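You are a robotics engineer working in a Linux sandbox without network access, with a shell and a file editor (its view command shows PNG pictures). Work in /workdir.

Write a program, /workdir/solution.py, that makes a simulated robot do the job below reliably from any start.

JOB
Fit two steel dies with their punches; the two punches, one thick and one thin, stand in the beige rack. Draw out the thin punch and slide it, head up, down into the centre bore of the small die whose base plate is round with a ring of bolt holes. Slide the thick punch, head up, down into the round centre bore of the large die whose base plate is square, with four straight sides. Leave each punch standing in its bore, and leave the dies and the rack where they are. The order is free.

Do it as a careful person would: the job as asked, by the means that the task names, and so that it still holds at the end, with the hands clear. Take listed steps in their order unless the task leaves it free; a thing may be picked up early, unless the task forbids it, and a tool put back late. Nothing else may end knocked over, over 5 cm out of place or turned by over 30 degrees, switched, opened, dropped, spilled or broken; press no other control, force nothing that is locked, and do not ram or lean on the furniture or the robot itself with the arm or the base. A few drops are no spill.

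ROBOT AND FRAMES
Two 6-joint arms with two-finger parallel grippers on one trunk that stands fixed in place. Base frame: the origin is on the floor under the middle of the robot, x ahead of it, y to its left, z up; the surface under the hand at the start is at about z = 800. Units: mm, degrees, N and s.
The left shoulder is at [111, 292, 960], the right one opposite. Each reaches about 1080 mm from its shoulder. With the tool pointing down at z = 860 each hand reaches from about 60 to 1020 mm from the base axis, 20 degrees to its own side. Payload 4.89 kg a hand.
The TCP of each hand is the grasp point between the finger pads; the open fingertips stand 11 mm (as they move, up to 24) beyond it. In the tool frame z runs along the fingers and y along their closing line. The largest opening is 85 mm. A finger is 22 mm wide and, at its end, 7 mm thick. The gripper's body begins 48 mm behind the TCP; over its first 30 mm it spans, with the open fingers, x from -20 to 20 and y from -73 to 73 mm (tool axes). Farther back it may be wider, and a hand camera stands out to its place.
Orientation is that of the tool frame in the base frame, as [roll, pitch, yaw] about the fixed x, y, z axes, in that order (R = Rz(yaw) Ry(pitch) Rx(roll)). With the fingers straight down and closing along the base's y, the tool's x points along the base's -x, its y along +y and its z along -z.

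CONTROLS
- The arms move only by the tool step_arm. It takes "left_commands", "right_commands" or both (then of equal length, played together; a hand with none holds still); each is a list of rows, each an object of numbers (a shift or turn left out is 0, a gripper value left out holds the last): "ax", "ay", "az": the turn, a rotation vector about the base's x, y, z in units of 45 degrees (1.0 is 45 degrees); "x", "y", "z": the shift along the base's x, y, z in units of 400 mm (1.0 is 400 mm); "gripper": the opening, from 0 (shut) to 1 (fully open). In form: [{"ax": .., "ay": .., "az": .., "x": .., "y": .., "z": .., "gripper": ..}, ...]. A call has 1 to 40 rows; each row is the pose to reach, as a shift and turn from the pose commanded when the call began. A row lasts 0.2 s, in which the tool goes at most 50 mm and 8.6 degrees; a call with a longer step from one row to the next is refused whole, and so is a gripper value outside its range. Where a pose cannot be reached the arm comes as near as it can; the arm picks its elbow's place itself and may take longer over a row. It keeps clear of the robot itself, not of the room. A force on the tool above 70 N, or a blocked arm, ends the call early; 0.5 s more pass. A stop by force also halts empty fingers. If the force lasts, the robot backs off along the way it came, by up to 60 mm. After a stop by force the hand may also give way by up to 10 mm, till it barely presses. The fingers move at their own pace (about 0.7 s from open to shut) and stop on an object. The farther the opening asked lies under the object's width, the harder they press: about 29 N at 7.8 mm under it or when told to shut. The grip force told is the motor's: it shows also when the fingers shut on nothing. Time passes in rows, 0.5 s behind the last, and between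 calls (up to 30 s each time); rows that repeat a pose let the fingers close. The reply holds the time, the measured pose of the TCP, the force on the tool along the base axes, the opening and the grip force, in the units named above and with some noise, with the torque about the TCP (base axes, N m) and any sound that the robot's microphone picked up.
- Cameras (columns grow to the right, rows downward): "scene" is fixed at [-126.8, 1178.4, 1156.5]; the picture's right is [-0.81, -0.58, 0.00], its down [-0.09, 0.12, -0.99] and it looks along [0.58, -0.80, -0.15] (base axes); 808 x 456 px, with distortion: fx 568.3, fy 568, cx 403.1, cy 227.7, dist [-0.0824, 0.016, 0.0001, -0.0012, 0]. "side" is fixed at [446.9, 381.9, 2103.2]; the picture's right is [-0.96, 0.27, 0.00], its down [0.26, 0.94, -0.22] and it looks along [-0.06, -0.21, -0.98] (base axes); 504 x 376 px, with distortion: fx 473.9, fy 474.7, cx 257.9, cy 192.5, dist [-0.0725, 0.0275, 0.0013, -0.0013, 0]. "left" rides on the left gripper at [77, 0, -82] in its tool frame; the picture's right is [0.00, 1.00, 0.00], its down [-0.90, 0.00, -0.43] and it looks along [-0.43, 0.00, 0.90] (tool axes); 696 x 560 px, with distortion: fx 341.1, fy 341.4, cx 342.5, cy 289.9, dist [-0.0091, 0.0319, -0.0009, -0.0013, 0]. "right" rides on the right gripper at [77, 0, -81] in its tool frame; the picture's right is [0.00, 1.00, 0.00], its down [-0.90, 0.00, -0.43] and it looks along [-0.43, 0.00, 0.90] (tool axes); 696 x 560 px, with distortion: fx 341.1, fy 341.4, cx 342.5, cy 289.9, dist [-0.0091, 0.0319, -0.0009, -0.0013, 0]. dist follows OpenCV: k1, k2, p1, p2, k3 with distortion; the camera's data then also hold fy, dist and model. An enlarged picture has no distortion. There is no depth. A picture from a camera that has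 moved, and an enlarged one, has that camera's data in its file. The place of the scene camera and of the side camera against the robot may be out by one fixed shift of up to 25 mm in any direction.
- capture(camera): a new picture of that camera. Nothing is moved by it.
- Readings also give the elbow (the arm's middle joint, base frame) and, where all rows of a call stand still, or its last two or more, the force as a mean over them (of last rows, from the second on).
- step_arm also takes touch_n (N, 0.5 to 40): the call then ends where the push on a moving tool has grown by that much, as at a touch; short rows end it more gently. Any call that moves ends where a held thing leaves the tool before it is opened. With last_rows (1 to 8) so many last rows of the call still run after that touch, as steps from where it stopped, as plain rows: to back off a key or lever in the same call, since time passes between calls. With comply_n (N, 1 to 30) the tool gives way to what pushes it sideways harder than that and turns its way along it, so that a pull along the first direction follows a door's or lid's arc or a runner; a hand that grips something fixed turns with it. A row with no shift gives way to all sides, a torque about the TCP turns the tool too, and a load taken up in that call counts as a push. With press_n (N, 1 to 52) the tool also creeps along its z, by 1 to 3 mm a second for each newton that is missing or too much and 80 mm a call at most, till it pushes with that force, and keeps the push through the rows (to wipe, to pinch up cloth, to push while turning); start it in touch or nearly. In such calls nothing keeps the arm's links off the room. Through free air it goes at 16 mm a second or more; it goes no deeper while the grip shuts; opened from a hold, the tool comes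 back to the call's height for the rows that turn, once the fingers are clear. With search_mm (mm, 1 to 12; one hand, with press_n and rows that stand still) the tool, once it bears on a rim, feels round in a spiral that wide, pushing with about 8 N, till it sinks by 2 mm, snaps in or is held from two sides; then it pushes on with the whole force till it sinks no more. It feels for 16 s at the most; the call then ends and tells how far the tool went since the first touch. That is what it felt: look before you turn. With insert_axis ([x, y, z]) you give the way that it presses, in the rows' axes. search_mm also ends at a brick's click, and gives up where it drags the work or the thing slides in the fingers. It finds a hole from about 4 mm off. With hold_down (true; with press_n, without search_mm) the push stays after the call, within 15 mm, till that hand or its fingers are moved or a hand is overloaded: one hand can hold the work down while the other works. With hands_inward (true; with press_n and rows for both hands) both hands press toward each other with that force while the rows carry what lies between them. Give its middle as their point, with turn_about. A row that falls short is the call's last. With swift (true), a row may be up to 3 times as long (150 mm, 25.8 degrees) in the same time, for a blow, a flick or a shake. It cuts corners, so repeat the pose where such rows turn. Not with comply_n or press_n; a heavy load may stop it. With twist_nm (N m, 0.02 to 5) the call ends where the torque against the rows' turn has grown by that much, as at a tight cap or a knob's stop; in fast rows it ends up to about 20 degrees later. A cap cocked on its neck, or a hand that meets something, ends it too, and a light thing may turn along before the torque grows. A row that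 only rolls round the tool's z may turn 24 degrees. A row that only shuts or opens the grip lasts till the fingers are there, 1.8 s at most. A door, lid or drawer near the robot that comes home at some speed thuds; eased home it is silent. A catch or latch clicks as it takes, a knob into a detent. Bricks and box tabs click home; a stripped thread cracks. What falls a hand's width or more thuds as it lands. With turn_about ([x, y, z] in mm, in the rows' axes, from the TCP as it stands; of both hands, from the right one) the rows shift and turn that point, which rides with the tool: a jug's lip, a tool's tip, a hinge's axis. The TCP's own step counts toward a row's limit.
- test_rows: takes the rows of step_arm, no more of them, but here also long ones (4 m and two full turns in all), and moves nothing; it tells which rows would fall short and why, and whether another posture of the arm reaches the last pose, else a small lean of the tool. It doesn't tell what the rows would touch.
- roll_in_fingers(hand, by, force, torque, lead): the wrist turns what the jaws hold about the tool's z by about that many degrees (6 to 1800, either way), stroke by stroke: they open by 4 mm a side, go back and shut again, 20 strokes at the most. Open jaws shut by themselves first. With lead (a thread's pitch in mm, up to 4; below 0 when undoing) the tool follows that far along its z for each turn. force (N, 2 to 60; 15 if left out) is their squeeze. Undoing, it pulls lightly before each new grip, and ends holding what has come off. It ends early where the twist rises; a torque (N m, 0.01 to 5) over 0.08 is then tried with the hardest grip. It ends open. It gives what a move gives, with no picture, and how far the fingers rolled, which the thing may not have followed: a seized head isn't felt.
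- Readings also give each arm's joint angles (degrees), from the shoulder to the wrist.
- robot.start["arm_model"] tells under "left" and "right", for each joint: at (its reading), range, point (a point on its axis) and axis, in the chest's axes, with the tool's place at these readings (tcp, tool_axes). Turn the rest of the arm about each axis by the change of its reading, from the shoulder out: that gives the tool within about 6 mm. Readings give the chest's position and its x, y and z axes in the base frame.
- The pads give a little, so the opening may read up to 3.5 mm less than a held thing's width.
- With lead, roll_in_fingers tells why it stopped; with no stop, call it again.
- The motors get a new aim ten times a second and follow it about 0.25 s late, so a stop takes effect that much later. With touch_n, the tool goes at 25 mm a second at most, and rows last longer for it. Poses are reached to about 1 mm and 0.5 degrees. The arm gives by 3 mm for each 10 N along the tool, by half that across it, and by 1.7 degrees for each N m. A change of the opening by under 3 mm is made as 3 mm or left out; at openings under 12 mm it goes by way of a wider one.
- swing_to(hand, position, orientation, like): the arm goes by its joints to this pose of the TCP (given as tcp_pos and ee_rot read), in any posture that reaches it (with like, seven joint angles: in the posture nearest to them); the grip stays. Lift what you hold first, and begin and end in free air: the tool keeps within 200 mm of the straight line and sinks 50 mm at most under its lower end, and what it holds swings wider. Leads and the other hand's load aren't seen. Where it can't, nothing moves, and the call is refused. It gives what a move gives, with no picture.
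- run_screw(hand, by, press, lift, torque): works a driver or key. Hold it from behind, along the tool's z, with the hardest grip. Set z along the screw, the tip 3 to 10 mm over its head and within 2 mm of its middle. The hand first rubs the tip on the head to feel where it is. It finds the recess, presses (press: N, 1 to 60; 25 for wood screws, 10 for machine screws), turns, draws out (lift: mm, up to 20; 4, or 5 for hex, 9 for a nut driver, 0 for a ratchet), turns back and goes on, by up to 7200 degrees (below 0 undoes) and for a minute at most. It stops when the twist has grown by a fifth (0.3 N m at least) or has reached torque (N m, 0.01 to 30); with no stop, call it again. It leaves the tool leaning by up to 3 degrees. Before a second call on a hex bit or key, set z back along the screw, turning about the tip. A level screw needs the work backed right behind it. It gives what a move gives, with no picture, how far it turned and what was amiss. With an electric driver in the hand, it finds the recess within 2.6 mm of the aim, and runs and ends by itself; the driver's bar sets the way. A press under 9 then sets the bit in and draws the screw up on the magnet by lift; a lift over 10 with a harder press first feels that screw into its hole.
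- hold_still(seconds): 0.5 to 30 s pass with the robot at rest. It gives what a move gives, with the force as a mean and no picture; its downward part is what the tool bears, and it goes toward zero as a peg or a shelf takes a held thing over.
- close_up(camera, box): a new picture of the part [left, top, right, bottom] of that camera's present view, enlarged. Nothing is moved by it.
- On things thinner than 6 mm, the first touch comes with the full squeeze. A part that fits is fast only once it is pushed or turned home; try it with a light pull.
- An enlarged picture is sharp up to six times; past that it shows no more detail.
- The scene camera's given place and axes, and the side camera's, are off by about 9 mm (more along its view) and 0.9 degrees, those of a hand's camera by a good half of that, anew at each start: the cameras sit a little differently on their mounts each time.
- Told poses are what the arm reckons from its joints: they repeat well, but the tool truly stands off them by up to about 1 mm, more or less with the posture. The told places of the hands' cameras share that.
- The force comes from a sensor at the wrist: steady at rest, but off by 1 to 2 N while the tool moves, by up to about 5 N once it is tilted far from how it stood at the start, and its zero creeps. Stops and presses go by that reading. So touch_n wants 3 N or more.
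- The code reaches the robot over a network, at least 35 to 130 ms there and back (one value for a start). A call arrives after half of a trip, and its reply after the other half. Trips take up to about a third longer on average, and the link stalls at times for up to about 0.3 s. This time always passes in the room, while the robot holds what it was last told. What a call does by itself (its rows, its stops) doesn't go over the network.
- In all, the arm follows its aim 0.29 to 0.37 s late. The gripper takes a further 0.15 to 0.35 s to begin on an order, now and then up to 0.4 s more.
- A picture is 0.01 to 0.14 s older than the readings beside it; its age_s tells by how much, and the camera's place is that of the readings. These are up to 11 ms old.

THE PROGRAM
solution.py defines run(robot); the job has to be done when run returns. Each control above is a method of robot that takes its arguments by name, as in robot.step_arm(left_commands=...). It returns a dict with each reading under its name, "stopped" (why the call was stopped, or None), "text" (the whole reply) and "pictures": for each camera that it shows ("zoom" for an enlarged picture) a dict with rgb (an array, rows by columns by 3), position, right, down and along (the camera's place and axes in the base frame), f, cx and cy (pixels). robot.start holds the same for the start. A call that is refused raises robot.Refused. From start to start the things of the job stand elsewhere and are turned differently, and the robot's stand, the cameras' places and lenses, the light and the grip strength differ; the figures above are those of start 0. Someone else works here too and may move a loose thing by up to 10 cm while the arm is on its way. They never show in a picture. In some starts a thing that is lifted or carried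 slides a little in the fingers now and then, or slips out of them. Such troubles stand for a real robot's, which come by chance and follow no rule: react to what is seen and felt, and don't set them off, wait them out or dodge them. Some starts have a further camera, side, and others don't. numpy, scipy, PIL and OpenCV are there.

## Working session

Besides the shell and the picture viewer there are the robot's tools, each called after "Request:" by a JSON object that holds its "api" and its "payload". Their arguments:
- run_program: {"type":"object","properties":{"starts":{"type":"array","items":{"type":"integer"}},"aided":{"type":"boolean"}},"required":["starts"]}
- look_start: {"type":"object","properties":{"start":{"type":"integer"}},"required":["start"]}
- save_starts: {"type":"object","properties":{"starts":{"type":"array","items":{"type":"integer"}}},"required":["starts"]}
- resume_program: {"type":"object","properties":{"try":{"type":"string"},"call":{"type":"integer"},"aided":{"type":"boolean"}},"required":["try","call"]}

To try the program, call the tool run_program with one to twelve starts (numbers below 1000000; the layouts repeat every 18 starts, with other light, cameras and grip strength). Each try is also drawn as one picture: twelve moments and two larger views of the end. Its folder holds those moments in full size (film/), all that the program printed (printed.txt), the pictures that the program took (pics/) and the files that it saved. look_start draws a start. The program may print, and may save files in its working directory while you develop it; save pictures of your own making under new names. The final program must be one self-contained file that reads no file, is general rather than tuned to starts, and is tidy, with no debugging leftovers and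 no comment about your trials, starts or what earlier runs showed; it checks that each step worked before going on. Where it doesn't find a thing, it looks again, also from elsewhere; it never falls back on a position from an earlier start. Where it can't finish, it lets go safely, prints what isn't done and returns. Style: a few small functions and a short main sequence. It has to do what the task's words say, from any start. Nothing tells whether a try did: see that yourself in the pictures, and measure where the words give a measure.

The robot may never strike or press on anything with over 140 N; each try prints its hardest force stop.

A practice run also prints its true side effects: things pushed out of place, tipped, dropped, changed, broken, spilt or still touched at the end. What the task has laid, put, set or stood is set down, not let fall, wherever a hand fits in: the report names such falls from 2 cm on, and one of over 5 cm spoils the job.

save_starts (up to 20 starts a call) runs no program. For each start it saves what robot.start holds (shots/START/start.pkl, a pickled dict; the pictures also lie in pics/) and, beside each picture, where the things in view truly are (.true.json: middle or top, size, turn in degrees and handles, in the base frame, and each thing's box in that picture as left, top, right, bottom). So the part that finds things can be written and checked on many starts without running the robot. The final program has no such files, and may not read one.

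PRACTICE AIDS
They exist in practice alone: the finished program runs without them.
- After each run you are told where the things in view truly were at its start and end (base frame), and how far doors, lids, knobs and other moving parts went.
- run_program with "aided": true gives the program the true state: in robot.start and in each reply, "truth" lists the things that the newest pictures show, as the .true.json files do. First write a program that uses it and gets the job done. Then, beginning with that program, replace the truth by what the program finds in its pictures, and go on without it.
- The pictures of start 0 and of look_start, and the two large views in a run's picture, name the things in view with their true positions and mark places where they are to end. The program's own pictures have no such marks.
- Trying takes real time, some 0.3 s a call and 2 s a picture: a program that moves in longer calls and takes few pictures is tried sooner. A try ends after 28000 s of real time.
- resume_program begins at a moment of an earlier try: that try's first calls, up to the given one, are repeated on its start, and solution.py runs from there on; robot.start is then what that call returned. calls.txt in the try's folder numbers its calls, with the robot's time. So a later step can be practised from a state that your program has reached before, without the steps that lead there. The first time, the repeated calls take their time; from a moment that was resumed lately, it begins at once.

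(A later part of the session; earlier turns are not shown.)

```bash
cd /workdir; cmp solution.py runs/017_start31017/solution.py && echo same; for d in runs/016* runs/017*; do awk '{print $4}' $d/calls.txt | uniq -c | awk '$2=="step_arm"{n=$1} $2=="capture" && n>=7 && n%6==1 && p=="close_up"{printf "%d ", (n-1)/6} $2!="step_arm"{p=$2}'; echo -n "| "; done; echo
```

```text
same
2 5 | 2 1 | 1 2 | 1 1 | 2 1 | 1 1 | 5 2 | 2 1 | 2 1 | 1 1 | 1 1 | 1 1 | 2 2 | 1 1 | 1 1 | 1 1 | 3 1 | 1 1 | 
```

```bash
cd /workdir && cmp solution.py clean.py && echo identical && python3 -c "import ast;ast.parse(open('solution.py').read());print('parses')" && wc -l solution.py && grep -nE "open\(|pickle|truth|imwrite|np\.load|np\.save" solution.py; echo checked
```

```text
identical
parses
490 solution.py
checked
```

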